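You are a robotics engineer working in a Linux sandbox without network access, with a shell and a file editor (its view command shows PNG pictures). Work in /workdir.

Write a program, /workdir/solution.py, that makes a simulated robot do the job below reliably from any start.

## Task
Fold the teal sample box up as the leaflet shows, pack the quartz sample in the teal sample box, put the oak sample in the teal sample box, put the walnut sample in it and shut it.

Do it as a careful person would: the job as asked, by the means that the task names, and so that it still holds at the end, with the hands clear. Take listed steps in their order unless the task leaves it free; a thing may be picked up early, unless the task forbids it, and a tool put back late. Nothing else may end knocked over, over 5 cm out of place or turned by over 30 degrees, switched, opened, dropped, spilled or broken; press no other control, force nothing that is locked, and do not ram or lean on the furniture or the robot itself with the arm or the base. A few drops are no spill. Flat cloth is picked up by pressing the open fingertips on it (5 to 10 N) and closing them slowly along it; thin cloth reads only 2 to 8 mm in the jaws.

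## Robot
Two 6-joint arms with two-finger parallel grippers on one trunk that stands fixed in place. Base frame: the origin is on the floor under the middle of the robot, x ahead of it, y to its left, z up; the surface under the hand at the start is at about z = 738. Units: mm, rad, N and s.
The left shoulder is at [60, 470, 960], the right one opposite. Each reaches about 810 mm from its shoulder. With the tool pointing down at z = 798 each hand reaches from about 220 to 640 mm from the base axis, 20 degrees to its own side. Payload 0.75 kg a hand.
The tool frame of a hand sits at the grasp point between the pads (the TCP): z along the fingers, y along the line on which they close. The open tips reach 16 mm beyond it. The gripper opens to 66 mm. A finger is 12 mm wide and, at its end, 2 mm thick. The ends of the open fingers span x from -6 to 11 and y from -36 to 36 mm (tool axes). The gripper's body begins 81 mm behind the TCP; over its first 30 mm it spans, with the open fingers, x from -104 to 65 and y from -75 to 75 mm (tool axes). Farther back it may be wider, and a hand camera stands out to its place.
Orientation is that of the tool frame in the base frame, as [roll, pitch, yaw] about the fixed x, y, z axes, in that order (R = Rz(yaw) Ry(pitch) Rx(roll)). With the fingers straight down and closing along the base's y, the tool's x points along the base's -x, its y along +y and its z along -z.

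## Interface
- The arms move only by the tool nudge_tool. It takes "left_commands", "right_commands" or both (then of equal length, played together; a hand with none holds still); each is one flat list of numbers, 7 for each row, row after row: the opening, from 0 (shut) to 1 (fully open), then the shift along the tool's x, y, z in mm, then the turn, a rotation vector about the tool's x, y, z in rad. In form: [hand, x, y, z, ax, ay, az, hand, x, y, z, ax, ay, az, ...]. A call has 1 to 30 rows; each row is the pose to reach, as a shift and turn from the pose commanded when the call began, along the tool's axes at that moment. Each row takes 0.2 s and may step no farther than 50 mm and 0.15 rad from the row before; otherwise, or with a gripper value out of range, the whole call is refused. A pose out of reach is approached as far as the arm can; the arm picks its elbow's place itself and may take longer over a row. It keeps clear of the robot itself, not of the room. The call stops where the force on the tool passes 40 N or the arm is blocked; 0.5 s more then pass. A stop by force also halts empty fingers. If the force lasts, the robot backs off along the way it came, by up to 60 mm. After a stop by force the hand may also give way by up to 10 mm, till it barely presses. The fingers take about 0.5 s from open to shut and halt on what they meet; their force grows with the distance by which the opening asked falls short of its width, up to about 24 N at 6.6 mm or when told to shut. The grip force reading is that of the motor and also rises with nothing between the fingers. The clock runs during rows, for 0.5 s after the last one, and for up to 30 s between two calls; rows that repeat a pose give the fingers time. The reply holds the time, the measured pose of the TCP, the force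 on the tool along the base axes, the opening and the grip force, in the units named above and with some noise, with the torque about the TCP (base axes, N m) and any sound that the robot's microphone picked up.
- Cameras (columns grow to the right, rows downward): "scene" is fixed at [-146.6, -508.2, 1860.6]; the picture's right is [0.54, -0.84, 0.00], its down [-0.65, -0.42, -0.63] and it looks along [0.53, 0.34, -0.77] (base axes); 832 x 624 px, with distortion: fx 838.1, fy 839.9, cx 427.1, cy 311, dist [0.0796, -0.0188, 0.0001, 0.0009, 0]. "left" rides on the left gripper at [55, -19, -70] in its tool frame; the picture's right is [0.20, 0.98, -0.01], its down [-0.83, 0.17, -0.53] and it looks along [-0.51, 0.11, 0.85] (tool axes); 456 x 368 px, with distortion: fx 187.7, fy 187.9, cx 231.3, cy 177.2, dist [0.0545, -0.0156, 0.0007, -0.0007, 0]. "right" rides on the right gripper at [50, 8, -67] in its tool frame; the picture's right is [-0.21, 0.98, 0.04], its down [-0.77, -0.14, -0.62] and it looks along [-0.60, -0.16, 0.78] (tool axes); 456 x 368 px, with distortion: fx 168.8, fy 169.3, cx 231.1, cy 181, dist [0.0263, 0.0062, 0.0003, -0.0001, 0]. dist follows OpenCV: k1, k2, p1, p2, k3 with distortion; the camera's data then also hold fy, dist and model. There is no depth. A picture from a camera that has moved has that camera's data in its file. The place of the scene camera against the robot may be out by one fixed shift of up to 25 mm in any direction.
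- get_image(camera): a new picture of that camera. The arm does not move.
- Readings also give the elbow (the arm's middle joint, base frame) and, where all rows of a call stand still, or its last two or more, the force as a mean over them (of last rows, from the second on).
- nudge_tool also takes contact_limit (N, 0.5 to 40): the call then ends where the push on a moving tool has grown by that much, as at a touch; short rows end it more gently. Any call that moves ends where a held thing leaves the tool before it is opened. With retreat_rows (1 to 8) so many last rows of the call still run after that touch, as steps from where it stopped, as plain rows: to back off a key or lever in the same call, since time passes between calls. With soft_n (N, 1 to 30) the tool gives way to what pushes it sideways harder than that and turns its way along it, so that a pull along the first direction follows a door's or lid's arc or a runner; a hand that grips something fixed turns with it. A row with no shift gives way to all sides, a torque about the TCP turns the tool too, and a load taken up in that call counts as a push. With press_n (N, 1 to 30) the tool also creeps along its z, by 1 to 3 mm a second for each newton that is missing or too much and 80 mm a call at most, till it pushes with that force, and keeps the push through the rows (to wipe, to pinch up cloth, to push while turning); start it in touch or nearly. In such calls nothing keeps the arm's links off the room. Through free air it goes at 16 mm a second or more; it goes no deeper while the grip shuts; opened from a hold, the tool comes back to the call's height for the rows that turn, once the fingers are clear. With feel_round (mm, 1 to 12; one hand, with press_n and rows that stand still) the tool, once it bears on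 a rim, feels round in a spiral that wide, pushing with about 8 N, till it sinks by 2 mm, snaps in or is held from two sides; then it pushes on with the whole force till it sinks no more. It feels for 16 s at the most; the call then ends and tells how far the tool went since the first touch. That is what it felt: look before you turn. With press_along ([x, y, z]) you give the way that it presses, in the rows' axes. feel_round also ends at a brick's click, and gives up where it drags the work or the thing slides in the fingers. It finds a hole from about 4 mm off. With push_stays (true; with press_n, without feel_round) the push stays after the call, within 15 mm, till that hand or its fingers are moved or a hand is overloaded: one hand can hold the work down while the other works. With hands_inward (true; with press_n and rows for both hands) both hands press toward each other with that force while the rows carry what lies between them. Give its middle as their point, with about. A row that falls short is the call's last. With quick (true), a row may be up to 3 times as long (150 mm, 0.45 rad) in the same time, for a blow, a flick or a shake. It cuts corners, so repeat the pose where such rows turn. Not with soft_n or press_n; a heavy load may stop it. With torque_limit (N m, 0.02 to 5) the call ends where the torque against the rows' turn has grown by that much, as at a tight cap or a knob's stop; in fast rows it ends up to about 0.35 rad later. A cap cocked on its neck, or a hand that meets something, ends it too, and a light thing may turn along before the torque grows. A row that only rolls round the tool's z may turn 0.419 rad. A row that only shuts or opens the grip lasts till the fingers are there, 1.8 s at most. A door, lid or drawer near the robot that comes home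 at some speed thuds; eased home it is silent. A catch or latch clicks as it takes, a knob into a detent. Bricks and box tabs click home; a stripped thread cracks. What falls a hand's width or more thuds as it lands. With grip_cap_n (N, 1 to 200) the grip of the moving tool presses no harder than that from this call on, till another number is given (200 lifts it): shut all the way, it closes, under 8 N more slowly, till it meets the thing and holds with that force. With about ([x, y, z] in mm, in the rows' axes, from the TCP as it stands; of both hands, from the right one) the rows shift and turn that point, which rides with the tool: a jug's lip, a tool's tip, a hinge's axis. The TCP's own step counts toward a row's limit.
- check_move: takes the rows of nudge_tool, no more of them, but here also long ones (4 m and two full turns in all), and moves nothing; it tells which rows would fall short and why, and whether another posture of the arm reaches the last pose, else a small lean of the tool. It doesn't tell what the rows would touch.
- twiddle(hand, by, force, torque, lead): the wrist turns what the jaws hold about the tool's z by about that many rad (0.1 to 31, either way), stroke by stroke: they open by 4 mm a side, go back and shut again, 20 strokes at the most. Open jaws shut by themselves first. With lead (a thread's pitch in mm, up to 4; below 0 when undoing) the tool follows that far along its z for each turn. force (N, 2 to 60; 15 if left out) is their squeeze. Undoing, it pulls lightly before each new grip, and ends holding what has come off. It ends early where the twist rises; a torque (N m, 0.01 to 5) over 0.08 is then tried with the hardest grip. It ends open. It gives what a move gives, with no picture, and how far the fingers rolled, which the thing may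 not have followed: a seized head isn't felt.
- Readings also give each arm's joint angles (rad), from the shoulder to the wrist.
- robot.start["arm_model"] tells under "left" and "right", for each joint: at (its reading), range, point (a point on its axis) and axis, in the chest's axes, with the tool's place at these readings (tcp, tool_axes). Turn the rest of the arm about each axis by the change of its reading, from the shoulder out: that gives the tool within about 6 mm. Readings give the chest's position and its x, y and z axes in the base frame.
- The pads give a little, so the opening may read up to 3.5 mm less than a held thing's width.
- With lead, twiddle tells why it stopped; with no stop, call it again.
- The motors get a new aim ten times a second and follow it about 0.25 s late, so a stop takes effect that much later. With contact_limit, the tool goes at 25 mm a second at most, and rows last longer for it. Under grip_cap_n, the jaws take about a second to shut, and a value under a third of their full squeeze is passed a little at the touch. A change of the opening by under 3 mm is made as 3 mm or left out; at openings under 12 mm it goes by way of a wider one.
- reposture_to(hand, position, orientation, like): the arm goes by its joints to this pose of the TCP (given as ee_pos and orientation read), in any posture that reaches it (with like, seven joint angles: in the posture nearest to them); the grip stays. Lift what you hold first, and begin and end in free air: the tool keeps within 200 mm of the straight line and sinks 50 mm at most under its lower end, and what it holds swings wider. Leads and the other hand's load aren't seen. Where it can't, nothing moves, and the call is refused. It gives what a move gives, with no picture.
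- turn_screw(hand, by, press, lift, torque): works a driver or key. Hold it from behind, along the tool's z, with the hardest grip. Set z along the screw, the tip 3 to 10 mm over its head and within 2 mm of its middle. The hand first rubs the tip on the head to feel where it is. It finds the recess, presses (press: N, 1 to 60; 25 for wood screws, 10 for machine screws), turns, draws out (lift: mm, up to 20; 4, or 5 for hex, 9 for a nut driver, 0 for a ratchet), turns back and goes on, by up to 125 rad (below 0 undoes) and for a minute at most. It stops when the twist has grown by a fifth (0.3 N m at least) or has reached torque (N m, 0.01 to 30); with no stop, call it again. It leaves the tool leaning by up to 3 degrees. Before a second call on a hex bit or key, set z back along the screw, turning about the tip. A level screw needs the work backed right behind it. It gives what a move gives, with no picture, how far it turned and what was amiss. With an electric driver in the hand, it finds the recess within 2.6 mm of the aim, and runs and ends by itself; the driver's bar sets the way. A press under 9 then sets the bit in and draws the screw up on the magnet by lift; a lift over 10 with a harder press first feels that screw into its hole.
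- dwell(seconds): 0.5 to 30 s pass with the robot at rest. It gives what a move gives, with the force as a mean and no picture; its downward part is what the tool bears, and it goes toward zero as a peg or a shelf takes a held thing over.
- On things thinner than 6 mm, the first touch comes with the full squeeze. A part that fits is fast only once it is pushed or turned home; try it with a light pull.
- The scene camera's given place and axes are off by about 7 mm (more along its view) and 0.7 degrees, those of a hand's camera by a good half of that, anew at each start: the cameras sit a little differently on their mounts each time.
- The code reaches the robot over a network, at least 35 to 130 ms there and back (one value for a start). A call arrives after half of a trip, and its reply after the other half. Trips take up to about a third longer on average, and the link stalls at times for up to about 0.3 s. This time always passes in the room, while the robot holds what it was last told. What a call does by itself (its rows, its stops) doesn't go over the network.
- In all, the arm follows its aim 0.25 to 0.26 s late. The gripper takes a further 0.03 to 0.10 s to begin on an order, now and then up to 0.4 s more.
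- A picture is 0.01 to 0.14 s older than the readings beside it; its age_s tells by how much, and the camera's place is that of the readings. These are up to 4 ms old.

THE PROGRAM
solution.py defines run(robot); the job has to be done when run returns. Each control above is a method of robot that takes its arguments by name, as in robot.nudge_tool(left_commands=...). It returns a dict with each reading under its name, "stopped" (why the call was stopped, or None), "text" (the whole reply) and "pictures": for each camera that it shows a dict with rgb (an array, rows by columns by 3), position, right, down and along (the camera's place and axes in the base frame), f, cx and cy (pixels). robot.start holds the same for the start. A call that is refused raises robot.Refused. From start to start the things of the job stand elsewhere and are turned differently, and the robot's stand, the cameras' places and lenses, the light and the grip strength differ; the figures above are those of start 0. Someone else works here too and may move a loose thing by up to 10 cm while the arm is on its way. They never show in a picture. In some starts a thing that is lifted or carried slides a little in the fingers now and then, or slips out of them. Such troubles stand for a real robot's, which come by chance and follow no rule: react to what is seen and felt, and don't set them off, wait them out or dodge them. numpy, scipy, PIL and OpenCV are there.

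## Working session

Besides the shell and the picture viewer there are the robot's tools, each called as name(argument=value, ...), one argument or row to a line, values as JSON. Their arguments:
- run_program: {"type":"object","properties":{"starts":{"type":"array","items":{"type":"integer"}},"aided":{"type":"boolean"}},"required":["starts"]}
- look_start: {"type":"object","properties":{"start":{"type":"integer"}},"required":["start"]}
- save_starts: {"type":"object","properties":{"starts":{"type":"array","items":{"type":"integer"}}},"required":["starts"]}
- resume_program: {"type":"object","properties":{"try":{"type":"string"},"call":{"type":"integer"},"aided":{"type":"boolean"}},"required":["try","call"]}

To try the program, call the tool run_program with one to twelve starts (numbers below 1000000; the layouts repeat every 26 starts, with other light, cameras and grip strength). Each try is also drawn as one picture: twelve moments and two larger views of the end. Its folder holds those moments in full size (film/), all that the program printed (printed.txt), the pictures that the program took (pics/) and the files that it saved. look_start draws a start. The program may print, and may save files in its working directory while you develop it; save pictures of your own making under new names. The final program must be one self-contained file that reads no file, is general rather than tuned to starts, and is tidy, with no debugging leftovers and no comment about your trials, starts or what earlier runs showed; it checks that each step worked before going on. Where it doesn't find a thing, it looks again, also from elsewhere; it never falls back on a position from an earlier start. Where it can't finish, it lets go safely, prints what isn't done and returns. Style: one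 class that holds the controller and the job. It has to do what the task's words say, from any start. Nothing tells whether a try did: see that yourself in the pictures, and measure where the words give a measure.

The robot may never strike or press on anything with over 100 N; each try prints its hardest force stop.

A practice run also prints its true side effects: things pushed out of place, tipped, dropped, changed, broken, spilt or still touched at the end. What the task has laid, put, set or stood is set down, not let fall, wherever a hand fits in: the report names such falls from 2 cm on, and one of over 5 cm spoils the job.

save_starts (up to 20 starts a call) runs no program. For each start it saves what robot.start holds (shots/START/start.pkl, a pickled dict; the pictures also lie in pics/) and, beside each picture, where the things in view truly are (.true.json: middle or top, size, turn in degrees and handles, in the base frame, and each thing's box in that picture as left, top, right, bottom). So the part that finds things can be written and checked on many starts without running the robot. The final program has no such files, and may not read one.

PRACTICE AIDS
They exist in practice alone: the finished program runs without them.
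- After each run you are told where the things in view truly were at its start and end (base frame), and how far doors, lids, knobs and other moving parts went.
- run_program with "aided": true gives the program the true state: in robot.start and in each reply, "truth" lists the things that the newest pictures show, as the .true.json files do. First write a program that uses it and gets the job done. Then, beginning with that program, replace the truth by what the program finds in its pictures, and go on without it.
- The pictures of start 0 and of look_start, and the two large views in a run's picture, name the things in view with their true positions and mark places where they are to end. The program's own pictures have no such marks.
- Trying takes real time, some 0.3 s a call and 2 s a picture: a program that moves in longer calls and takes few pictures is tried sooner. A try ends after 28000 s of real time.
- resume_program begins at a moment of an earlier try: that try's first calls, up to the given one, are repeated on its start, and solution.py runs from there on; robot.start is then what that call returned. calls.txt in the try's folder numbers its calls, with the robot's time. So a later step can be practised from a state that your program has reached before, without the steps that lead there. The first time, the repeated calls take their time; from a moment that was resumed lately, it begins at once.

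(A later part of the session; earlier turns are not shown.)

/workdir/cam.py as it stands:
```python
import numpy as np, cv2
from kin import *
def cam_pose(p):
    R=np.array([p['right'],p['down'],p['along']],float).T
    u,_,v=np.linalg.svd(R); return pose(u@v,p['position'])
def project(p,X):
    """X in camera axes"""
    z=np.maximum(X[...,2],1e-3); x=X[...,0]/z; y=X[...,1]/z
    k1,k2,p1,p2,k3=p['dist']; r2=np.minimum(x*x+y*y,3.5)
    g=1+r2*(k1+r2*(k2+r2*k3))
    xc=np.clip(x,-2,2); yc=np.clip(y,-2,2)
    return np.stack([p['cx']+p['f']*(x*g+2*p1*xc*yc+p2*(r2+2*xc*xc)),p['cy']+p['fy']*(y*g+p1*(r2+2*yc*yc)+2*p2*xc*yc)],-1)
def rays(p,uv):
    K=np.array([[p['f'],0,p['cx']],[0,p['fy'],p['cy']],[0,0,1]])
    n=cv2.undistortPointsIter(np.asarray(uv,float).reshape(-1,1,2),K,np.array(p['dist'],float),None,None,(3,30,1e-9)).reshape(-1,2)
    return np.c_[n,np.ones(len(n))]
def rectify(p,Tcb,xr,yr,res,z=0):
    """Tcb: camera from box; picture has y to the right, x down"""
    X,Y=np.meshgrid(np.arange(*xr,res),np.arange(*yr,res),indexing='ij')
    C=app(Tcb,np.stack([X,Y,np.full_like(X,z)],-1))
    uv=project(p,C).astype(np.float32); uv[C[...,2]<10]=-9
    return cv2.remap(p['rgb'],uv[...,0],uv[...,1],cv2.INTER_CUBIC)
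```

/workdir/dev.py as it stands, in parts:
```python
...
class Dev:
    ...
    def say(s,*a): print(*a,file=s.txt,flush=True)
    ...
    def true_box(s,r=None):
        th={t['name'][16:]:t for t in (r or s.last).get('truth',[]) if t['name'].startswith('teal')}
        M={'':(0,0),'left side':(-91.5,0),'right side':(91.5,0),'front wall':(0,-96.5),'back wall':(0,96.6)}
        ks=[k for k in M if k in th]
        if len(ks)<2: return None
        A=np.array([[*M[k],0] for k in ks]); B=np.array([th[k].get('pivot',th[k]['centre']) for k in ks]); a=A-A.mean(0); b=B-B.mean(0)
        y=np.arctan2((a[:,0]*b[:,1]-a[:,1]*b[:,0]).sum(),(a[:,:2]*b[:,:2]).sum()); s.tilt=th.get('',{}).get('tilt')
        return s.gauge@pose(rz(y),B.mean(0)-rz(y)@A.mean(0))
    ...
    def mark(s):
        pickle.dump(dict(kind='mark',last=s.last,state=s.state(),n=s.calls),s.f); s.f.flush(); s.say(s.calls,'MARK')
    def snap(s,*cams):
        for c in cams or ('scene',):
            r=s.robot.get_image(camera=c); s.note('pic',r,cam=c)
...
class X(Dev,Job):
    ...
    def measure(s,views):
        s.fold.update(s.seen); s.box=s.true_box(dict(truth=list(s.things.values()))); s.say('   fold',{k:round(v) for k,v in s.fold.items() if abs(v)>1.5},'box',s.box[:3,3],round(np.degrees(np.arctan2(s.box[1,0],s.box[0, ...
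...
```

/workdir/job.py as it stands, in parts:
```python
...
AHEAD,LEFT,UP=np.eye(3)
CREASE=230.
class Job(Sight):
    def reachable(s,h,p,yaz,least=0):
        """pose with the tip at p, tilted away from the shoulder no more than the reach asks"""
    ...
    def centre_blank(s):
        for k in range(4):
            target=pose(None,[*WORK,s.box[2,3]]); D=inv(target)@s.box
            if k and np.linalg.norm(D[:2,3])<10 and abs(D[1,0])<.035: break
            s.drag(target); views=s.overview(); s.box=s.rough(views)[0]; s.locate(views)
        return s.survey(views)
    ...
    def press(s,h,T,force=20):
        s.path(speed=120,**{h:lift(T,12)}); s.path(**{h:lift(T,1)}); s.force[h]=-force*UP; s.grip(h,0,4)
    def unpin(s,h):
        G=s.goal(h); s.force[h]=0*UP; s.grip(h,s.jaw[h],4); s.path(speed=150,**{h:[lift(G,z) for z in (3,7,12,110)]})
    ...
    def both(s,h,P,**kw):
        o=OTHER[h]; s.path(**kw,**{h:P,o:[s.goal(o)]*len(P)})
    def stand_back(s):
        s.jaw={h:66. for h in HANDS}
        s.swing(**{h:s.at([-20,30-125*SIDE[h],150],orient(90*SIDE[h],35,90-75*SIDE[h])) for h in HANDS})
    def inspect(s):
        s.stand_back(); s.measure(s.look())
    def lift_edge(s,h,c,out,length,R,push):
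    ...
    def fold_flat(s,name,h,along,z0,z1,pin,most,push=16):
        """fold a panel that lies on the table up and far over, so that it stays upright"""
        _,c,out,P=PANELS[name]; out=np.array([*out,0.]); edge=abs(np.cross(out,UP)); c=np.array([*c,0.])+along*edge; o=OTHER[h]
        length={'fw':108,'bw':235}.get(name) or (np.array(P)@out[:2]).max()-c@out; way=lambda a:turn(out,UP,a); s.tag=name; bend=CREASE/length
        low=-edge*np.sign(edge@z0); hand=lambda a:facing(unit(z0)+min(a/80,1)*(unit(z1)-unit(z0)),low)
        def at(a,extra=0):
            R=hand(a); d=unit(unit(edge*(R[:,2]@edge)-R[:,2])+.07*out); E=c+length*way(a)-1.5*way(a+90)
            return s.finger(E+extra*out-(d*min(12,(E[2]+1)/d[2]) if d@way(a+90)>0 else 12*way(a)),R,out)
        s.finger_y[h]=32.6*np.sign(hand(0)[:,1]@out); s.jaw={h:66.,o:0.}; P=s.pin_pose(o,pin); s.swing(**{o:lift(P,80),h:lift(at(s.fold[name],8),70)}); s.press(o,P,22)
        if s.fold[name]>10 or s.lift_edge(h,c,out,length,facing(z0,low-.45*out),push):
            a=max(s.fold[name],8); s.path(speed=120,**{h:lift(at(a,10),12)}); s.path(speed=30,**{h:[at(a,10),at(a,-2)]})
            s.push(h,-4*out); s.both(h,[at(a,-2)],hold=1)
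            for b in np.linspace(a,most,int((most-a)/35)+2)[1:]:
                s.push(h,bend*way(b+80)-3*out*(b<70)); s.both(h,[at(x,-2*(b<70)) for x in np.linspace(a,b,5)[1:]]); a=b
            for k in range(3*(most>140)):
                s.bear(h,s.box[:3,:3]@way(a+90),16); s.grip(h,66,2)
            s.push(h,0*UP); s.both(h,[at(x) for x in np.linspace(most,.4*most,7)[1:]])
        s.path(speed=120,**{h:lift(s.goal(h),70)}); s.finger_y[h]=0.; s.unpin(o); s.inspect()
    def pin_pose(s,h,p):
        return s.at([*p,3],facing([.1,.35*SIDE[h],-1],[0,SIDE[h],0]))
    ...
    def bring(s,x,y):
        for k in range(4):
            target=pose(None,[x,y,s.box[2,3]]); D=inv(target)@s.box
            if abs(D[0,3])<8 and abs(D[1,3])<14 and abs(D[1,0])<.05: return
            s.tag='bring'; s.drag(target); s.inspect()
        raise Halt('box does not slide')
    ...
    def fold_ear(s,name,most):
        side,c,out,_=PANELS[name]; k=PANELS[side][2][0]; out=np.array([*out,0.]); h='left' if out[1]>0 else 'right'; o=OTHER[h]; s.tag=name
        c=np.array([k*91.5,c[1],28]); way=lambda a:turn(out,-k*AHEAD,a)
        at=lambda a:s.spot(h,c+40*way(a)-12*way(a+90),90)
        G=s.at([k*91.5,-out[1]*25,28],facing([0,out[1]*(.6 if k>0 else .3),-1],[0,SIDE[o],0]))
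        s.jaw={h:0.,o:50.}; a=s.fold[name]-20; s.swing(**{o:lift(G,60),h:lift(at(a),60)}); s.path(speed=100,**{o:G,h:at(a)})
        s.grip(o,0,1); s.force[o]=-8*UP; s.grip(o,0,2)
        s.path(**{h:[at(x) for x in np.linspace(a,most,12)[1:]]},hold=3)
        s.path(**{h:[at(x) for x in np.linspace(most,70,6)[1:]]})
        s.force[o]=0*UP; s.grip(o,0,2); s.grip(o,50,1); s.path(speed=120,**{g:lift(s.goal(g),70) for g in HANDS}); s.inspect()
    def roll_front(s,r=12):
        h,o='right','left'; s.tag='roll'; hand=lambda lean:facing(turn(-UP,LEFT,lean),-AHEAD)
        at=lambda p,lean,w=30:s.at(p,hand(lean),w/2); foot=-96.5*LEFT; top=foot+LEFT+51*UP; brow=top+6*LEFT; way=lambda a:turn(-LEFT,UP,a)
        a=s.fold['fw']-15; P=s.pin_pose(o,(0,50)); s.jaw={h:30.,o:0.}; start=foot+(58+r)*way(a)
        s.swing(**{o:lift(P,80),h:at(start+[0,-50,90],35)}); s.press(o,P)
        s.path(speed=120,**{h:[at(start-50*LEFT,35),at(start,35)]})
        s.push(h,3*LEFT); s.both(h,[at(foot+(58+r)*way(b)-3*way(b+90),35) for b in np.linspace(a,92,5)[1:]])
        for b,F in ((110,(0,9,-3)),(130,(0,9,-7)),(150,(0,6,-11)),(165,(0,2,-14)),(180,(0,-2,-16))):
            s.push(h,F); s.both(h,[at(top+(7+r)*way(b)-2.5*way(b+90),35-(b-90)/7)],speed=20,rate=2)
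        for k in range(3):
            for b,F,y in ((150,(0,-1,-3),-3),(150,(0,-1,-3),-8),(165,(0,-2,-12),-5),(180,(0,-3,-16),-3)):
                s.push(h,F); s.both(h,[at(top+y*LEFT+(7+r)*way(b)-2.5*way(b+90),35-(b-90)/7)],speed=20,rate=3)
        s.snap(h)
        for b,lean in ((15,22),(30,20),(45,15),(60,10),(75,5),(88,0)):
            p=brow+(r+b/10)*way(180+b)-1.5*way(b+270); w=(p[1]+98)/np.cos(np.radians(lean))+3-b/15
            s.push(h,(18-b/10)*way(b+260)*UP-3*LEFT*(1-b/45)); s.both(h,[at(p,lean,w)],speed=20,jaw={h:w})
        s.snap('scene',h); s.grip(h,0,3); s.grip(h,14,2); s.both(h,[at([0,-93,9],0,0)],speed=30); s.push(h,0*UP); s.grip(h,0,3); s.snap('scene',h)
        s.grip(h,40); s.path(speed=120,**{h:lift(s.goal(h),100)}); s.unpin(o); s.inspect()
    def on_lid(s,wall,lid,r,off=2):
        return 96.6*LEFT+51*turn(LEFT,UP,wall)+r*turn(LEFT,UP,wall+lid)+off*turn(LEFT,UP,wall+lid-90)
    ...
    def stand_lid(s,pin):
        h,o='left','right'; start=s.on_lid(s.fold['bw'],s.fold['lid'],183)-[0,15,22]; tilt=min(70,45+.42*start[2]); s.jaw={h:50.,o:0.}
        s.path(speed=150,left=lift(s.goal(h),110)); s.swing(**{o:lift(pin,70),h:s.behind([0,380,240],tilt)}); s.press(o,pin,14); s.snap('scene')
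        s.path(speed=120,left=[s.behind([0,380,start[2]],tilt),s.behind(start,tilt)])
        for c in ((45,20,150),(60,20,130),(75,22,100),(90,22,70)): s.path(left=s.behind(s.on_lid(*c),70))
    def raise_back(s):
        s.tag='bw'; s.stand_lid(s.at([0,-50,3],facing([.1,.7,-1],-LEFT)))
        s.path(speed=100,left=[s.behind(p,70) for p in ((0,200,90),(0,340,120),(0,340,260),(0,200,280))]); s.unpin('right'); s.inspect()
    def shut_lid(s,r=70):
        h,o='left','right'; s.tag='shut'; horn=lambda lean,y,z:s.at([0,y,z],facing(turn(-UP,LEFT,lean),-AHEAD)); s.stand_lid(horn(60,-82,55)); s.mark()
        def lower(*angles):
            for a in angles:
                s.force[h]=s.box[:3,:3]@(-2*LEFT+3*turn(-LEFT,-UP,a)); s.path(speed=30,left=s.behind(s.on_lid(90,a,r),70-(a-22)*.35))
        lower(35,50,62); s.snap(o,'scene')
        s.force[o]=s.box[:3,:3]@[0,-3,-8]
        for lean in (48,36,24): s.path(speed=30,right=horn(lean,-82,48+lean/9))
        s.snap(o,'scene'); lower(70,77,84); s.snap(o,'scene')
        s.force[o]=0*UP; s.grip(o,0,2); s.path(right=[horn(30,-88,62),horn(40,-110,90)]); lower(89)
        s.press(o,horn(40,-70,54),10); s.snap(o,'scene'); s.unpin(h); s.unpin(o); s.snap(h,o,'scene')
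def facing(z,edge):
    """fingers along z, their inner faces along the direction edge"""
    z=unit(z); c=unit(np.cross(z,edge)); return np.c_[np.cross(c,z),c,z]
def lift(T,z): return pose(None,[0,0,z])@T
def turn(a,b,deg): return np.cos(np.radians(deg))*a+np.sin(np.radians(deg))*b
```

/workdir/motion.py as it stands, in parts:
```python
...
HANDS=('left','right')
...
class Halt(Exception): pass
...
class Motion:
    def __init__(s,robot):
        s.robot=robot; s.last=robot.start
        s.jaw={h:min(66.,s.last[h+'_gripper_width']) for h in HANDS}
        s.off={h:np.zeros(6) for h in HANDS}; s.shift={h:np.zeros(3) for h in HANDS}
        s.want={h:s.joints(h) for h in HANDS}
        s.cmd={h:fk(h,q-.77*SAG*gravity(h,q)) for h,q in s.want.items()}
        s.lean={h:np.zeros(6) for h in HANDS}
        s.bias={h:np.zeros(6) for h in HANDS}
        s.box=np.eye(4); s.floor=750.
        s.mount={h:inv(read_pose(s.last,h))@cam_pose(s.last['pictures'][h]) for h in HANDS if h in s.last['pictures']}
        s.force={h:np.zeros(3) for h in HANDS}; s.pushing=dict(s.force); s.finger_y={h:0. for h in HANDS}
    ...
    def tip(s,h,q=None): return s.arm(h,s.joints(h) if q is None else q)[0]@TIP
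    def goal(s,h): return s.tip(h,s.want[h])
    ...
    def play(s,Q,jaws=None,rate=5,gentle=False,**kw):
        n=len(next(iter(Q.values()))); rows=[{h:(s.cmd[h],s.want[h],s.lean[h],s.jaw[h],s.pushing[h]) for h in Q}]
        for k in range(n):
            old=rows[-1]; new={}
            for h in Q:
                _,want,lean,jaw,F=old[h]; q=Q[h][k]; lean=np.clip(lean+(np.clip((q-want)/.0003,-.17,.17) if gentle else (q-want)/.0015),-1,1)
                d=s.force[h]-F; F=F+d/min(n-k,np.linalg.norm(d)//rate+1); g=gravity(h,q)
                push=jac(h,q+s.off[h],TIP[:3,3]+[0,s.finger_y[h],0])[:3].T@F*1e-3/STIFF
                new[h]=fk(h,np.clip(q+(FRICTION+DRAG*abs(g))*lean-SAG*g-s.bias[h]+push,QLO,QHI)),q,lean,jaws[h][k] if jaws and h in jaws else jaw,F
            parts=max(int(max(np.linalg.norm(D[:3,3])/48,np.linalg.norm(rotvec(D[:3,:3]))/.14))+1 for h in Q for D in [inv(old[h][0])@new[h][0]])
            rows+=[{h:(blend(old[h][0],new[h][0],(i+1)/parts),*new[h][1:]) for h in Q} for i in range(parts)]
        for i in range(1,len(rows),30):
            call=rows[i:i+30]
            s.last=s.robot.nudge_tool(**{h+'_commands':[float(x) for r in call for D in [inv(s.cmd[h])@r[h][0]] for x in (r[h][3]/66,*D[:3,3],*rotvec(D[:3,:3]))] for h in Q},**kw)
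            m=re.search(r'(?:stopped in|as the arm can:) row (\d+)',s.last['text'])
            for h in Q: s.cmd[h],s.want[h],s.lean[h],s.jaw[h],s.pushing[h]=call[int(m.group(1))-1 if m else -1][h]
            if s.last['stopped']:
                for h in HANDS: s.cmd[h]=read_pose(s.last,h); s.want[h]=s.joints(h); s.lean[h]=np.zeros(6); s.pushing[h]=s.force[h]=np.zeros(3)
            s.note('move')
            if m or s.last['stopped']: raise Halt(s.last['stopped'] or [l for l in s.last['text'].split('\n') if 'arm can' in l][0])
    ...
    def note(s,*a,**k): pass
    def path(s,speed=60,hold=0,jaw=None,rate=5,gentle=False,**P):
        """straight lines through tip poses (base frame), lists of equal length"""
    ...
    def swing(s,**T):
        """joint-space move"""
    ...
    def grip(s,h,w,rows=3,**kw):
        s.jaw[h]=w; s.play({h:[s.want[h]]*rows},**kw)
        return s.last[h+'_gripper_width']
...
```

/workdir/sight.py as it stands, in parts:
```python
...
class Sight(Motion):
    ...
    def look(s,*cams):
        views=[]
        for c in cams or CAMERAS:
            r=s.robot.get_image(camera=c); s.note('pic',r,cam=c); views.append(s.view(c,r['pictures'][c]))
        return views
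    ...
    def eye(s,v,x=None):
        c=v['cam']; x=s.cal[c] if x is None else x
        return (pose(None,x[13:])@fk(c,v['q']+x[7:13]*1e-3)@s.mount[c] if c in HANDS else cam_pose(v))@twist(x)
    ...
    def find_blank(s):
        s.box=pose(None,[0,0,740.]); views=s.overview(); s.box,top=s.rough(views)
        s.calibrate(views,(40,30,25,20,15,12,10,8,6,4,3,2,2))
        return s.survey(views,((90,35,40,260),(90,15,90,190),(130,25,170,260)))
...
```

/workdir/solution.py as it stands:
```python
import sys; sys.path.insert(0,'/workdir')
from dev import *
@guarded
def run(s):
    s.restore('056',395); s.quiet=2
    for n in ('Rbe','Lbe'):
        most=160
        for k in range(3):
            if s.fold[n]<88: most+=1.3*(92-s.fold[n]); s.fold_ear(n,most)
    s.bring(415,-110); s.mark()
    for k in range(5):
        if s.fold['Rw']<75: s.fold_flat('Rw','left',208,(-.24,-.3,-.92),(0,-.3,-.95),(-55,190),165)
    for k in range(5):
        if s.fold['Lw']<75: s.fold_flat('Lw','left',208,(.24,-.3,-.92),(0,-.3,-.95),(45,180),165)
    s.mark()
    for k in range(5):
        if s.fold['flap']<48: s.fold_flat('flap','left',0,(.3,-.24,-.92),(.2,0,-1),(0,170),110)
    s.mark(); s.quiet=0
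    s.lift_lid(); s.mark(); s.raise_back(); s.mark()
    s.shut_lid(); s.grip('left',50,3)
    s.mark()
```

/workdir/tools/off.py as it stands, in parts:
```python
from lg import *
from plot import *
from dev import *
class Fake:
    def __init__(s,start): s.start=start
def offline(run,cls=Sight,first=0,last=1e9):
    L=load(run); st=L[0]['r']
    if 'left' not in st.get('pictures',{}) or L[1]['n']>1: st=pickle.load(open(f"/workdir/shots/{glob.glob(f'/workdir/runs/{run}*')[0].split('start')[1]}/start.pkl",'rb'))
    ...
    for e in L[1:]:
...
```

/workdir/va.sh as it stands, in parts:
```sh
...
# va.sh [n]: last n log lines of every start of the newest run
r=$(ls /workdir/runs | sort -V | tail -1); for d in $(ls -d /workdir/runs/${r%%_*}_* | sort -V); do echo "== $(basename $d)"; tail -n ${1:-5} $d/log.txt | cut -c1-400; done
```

View /workdir/pics/a.png

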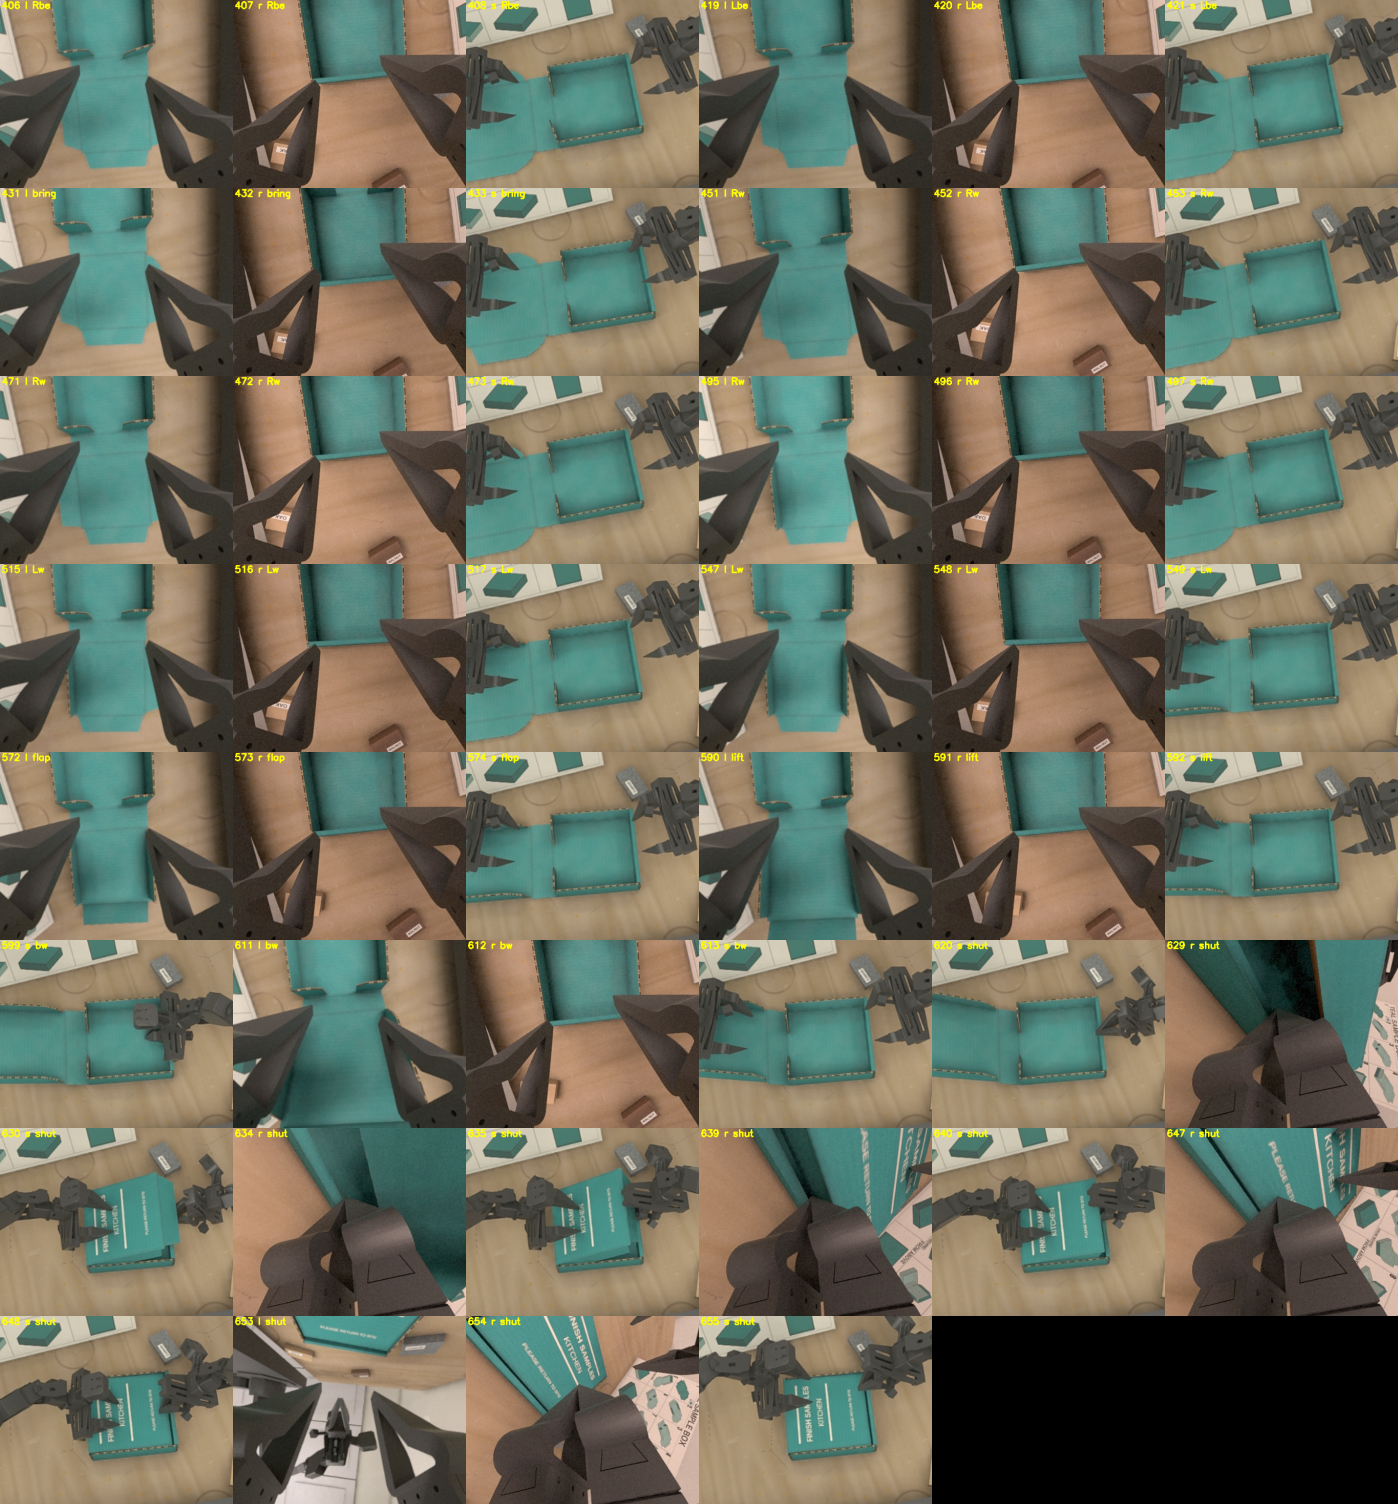

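```bash
cd /workdir; cp job.py job_064.py; cat runs/051_start19/solution.py | tail -n +4; cat runs/055_start19/solution.py | tail -n +4; cat tools/pk.py; cat runs/046_start*/solution.py | head -40
```

```text
def run(s):
    s.restore('047',293)
    s.roll_front(); s.mark()
def run(s):
    s.restore('051',318); h,o='right','left'
    s.unpin(o); R=facing([.2,-.5,-.85],[0,1,0]); T=s.at([-68,-91,56],R)
    s.path(right=s.at([3,-93,11],facing([-.3,0,-1],-AHEAD))); s.grip(h,12,2)
    s.swing(left=lift(T,40)); s.path(left=lift(T,2))
    for F in (8,14,20,24):
        s.force[o]=-F*UP; s.path(left=lift(T,-F/6),hold=2)
    s.snap('scene',h,o); s.grip(h,0,3); s.grip(h,13,3); s.grip(h,0,3); s.grip(h,13,3)
    s.unpin(o); s.grip(h,40); s.path(speed=120,**{h:lift(s.goal(h),100)}); s.inspect()
    s.mark()
from off import *
run,h,name=sys.argv[1:4]; L=load(run); s,_=offline(run,Job,first=1e9,last=0); M=[e for e in L[1:] if e['kind']=='move']
for i,e in enumerate(M):
    if e['state']['pushing'][h][2]<-1 and np.linalg.norm(e['state']['pushing'][h])>5:
        out=str(e['n'])
        for f in M[i-1:i+2]:
            s.last=f['last']; s.__dict__.update(f['state']); T=inv(s.box)@s.tip(h)
            out+=' %s %s %s'%(app(T,[-4.5*np.sign(T[2,0]),s.finger_y[h],0]),s.felt(h).round().astype(int),[t['now'] for t in s.last.get('truth',[]) if 'now' in t and SHORT[t['name'][16:]]==name])
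        print(out)
import sys; sys.path.insert(0,'/workdir')
from dev import *
@guarded
def run(s):
    s.restore('034',68); s.quiet=1; s.fold={n:0. for n in PANELS}; s.finger_y={h:0. for h in HANDS}; s.measure(s.look('scene'))
    h,o='right','left'; out=AHEAD; c=np.array([91.5,-70,0])
    s.jaw={h:66.,o:0.}; P=s.spot(o,[-50,-40,1.5],90+75*SIDE[h]); was=0
    for lean,side,roll,push in ((12,40,0,10),(12,40,15,10),(14,40,30,10),(14,40,30,15),(12,40,15,15),(12,40,15,7),(12,40,0,7)):
        R=rx(np.radians(side))@facing(turn(-UP,-out,lean),-LEFT); R=min([R@rz(k*np.radians(roll)) for k in (1,-1)],key=lambda R:R[:,0]@out); s.finger_y[h]=32.6*np.sign(R[:,1]@out)
        at=lambda a,r,z=0:s.finger(c+(51+r)*turn(out,UP,a)+z*UP,R,out)
        if not was: s.swing(**{o:lift(P,80),h:at(0,7,70)}); s.press(o,P)
        was=1
        rep=f'lean {lean} side {side} roll {roll} push {push}:'
        for n in range(4):
            s.path(speed=120,**{h:at(0,7,12)})
            s.measure(s.look('scene')); s.path(speed=25,**{h:[at(0,6,1),at(0,4,-2),at(0,-1,-2)]})
            s.push(h,-push*out); s.both(h,[at(0,-1,-2)],hold=2); z0=app(s.tip(h),[0,s.finger_y[h],0])[2]; z=-2-s.lag(h)[2]; x0=s.lag(h)[0]
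            s.push(h,-push*out+1.5*UP); s.both(h,[at(0,-1,z+1)],speed=(z+3)/2.4,gentle=True,rate=.13)
            rep+=' | %.1f %.1f z%.1f'%(x0,s.lag(h)[0],app(s.tip(h),[0,s.finger_y[h],0])[2]-z0)
            for a,p in ((7,push),(7,5),(7,2)):
                s.push(h,-p*out+2.5*UP); s.both(h,[at(a,-1,z)],speed=10); b=s.angles().get('Rs',0)
                slip=app(s.tip(h),[0,s.finger_y[h],0])[2]-z0-np.sin(np.radians(b))*51
                if slip>3 or s.lag(h)[0]>14: rep+=' X'; break
                rep+=' %.0f(%.1f)'%(b,slip)
            s.push(h,0*UP); s.both(h,[at(a,15,z)])
        s.say(s.calls,rep)
```

```bash
cd /workdir && python3 - <<'E'
t=open('job.py').read()
i=t.index('    def roll_front'); j=t.index('    def on_lid')
t=t[:i]+'''    def roll_front(s,r=21):
        h,o='right','left'; s.tag='roll'; hand=lambda lean:facing(turn(-UP,LEFT,lean),-AHEAD)
        at=lambda p,lean,w=40:s.at(p,hand(lean),w/2); foot=-96.5*LEFT; top=foot+LEFT+51*UP; brow=top+6*LEFT; way=lambda a:turn(-LEFT,UP,a)
        a=s.fold['fw']-15; P=s.pin_pose(o,(0,50)); s.jaw={h:40.,o:0.}; start=foot+(58+r)*way(a)
        s.swing(**{o:lift(P,80),h:at(start+[0,-50,90],35)}); s.press(o,P)
        s.path(speed=120,**{h:[at(start-50*LEFT,35),at(start,35)]})
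        s.push(h,3*LEFT); s.both(h,[at(foot+(58+r)*way(b)-3*way(b+90),35) for b in np.linspace(a,92,5)[1:]])
        for b,F in ((120,(0,5,-4)),(145,(0,3.5,-7)),(147,(0,-1,-7)),(155,(0,-2,-9)),(168,(0,-2,-10)),(180,(0,-2,-10))):
            s.push(h,F); s.both(h,[at(top+(7+r)*way(b)-2.5*way(b+90),35-(b-90)/7)],speed=20,rate=2)
        for b,lean in ((15,22),(30,20),(45,15),(60,10),(75,5),(88,0)):
            p=brow+r*way(180+b)-1.5*way(b+270); w=(p[1]+98)/np.cos(np.radians(lean))+3-b/15
            s.push(h,11*way(b+260)*UP-2*LEFT*(1-b/45)); s.both(h,[at(p,lean,w)],speed=20,jaw={h:w})
        s.grip(h,0,3); s.grip(h,14,2); s.both(h,[at([0,-93,9],0,0)],speed=30); s.push(h,0*UP); s.grip(h,0,3); s.unpin(o)
        if s.clicks<2:
            T=s.at([-68,-91,56],facing([.2,-.5,-.85],LEFT)); s.path(right=s.at([3,-93,11],facing([-.3,0,-1],-AHEAD))); s.grip(h,12,2)
            s.swing(left=lift(T,40)); s.path(left=lift(T,2))
            for F in (10,18,24,28):
                s.force[o]=-F*UP; s.path(left=lift(T,-F/6),hold=2)
                if F>10: s.grip(h,0,3); s.grip(h,13,3)
                if s.clicks>1: break
            s.unpin(o)
        s.grip(h,40); s.path(speed=120,**{h:lift(s.goal(h),100)})
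    def let_go(s):
        for h in HANDS: s.force[h]=0*UP; s.finger_y[h]=0.; s.jaw[h]=max(s.jaw[h],25.)
        for h in HANDS:
            rise=s.box[2,3]+140-s.goal(h)[2,3]
            try: s.path(**{h:[lift(s.goal(h),z) for z in (2,4,max(rise,5))]})
            except Halt: pass
    def attempt(s,hinges,step,*args):
        try: step(*args)
        except Halt as e: s.say('   HALT',e); s.let_go()
        s.inspect(*hinges)
    def crease(s,name,most,aim,least,place):
        """fold a panel far enough over that it springs back to about the angle aim"""
        full=0
        for push in (15,15,12,18,14,11,17,13,16,20):
            s.bring(*place)
            if name in POKES: s.attempt([name],s.fold_flat,name,*POKES[name],most,push*(.55 if name=='fw' else 1))
            else: s.attempt([name],s.fold_ear,name,most)
            if s.fold[name]>.7*aim:
                full+=1; most=min(most+1.3*(aim-s.fold[name]),185)
                if s.fold[name]>(aim-4 if full<3 else least): return
        raise Halt(f'{name} does not fold')
    def fold_box(s):
        s.crease('Rs',158,88,75,(412,0)); s.crease('Ls',158,88,75,(440,0)); s.mark()
        for n in ('Rfe','Lfe'): s.crease(n,158,90,80,(436,0))
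        s.mark(); s.crease('fw',110,45,35,(436,0)); s.mark()
        s.attempt(['fw','wt','iw'],s.roll_front); s.mark()
        if s.fold['iw']+s.fold['wt']<165: raise Halt('front')
        for n in ('Rbe','Lbe'): s.crease(n,165,91,78,(432,0))
        s.mark()
        for n in ('Rw','Lw'): s.crease(n,162,92,82,(415,-105))
        s.mark(); s.crease('flap',110,57,48,(415,-105)); s.mark()
        s.attempt(['bw','lid'],s.lift_lid); s.attempt(['bw','lid'],s.raise_back); s.mark()
'''+t[j:]
t=t.replace("s.unpin(o); s.inspect()","s.unpin(o)").replace("for g in HANDS}); s.inspect()","for g in HANDS})").replace("s.unpin('right'); s.inspect()","s.unpin('right')")
t=t.replace('''    def inspect(s):
        s.stand_back(); s.measure(s.look())''','''    def inspect(s,*hinges):
        s.stand_back(); s.moved=hinges; s.measure(s.look())''')
t=t.replace("CREASE=230.","""CREASE=230.
POKES={'Rs':('right',-60,(-.23,.62,-.75),(0,.6,-.8),(-50,-25)),'Ls':('right',-60,(.24,.25,-.94),(0,.1,-1),(50,-10)),'fw':('right',0,(.15,.25,-.95),(0,.3,-.95),(0,50)),
 'Rw':('left',208,(-.24,-.3,-.92),(0,-.3,-.95),(-55,190)),'Lw':('left',208,(.24,-.3,-.92),(0,-.3,-.95),(45,180)),'flap':('left',0,(.3,-.24,-.92),(.2,0,-1),(0,170))}""")
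t=t.replace("s.stand_lid(s.at([0,-50,3],facing([.1,.7,-1],-LEFT)))","s.stand_lid(s.at([0,-25,3],facing([.1,.45,-1],-AHEAD)))")
t=t.replace("if abs(D[0,3])<8 and abs(D[1,3])<14 and abs(D[1,0])<.05: return","if abs(D[0,3])<12 and abs(D[1,3])<20 and abs(D[1,0])<.09: return")
t=t.replace("s.press(o,pin,14); s.snap('scene')","s.press(o,pin,14)")
i=t.index("        lower(35,50,62)"); j=t.index('def facing')
t=t[:i]+'''        lower(35,50,62)
        s.force[o]=s.box[:3,:3]@[0,-1,-8]
        for lean in (48,36,24): s.path(speed=30,right=horn(lean,-82,48+lean/9))
        lower(70,77,84)
        s.force[o]=s.force[h]=0*UP; s.path(left=s.tip(h),right=s.goal(o),hold=2); s.path(right=[horn(30,-88,62),horn(40,-110,90)])
        s.path(right=[horn(40,-70,100),horn(40,-70,60)],left=[s.goal(h),lift(s.goal(h),40)])
        s.path(speed=15,right=horn(40,-70,51)); s.unpin(h); s.unpin(o)
'''+t[j:]
open('job.py','w').write(t)
t=open('motion.py').read()
t=t.replace("            s.note('move')","            s.clicks+=sum(l.count('click') for l in s.last['text'].split('\\n') if 'heard' in l)\n            s.note('move')").replace("s.box=np.eye(4); s.floor=750.","s.box=np.eye(4); s.floor=750.; s.clicks=0")
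open('motion.py','w').write(t)
E
cat > solution.py <<'E'
import sys; sys.path.insert(0,'/workdir')
from dev import *
@guarded
def run(s):
    s.quiet=2
    s.find_blank(); s.centre_blank(); s.snap('scene'); s.gauge=s.box@inv(s.true_box()); s.mark()
    s.fold_box(); s.attempt(['bw','lid','flap'],s.shut_lid); s.mark()
E
cat > vf.sh <<'E'
#!/bin/bash
# vf.sh [run]: short history (changes at each inspection) of every start of a run
r=${1:-$(ls /workdir/runs | sort -V | tail -1)}; for d in $(ls -d /workdir/runs/${r%%_*}_* | sort -V); do echo "== $(basename $d)"; python3 - $d/log.txt <<'P'
import sys,re
old={}; n=0; tag=''; out=[]
for l in open(sys.argv[1]):
    m=re.match(r'(\d+) (\S*)',l)
    if m: n=m.group(1); tag=m.group(2) if m.group(2)!='MARK' else tag
    if l.startswith('   fold'):
        d=eval(l[l.index('{'):l.index('}')+1]); out.append(tag+':'+','.join((k if k!=tag else '')+str(d.get(k,0)) for k in {**old,**d,**({tag:0} if tag in('Rs','Ls','Rw','Lw','fw','flap') else {})} if abs(d.get(k,0)-old.get(k,0))>2 or k==tag)); old=d
    elif 'MARK' in l: out.append(f'[{n}]')
    elif 'HALT' in l or 'EXC' in l or l.startswith('   >'): out.append(f'<{n} {l.strip()[:170]}>')
    elif 'heard' in l: out.append('('+l[l.index('heard')+7:].strip()[:30]+')')
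print(' '.join(out))
P
done
E
chmod +x vf.sh
```

```text
(no output)
```

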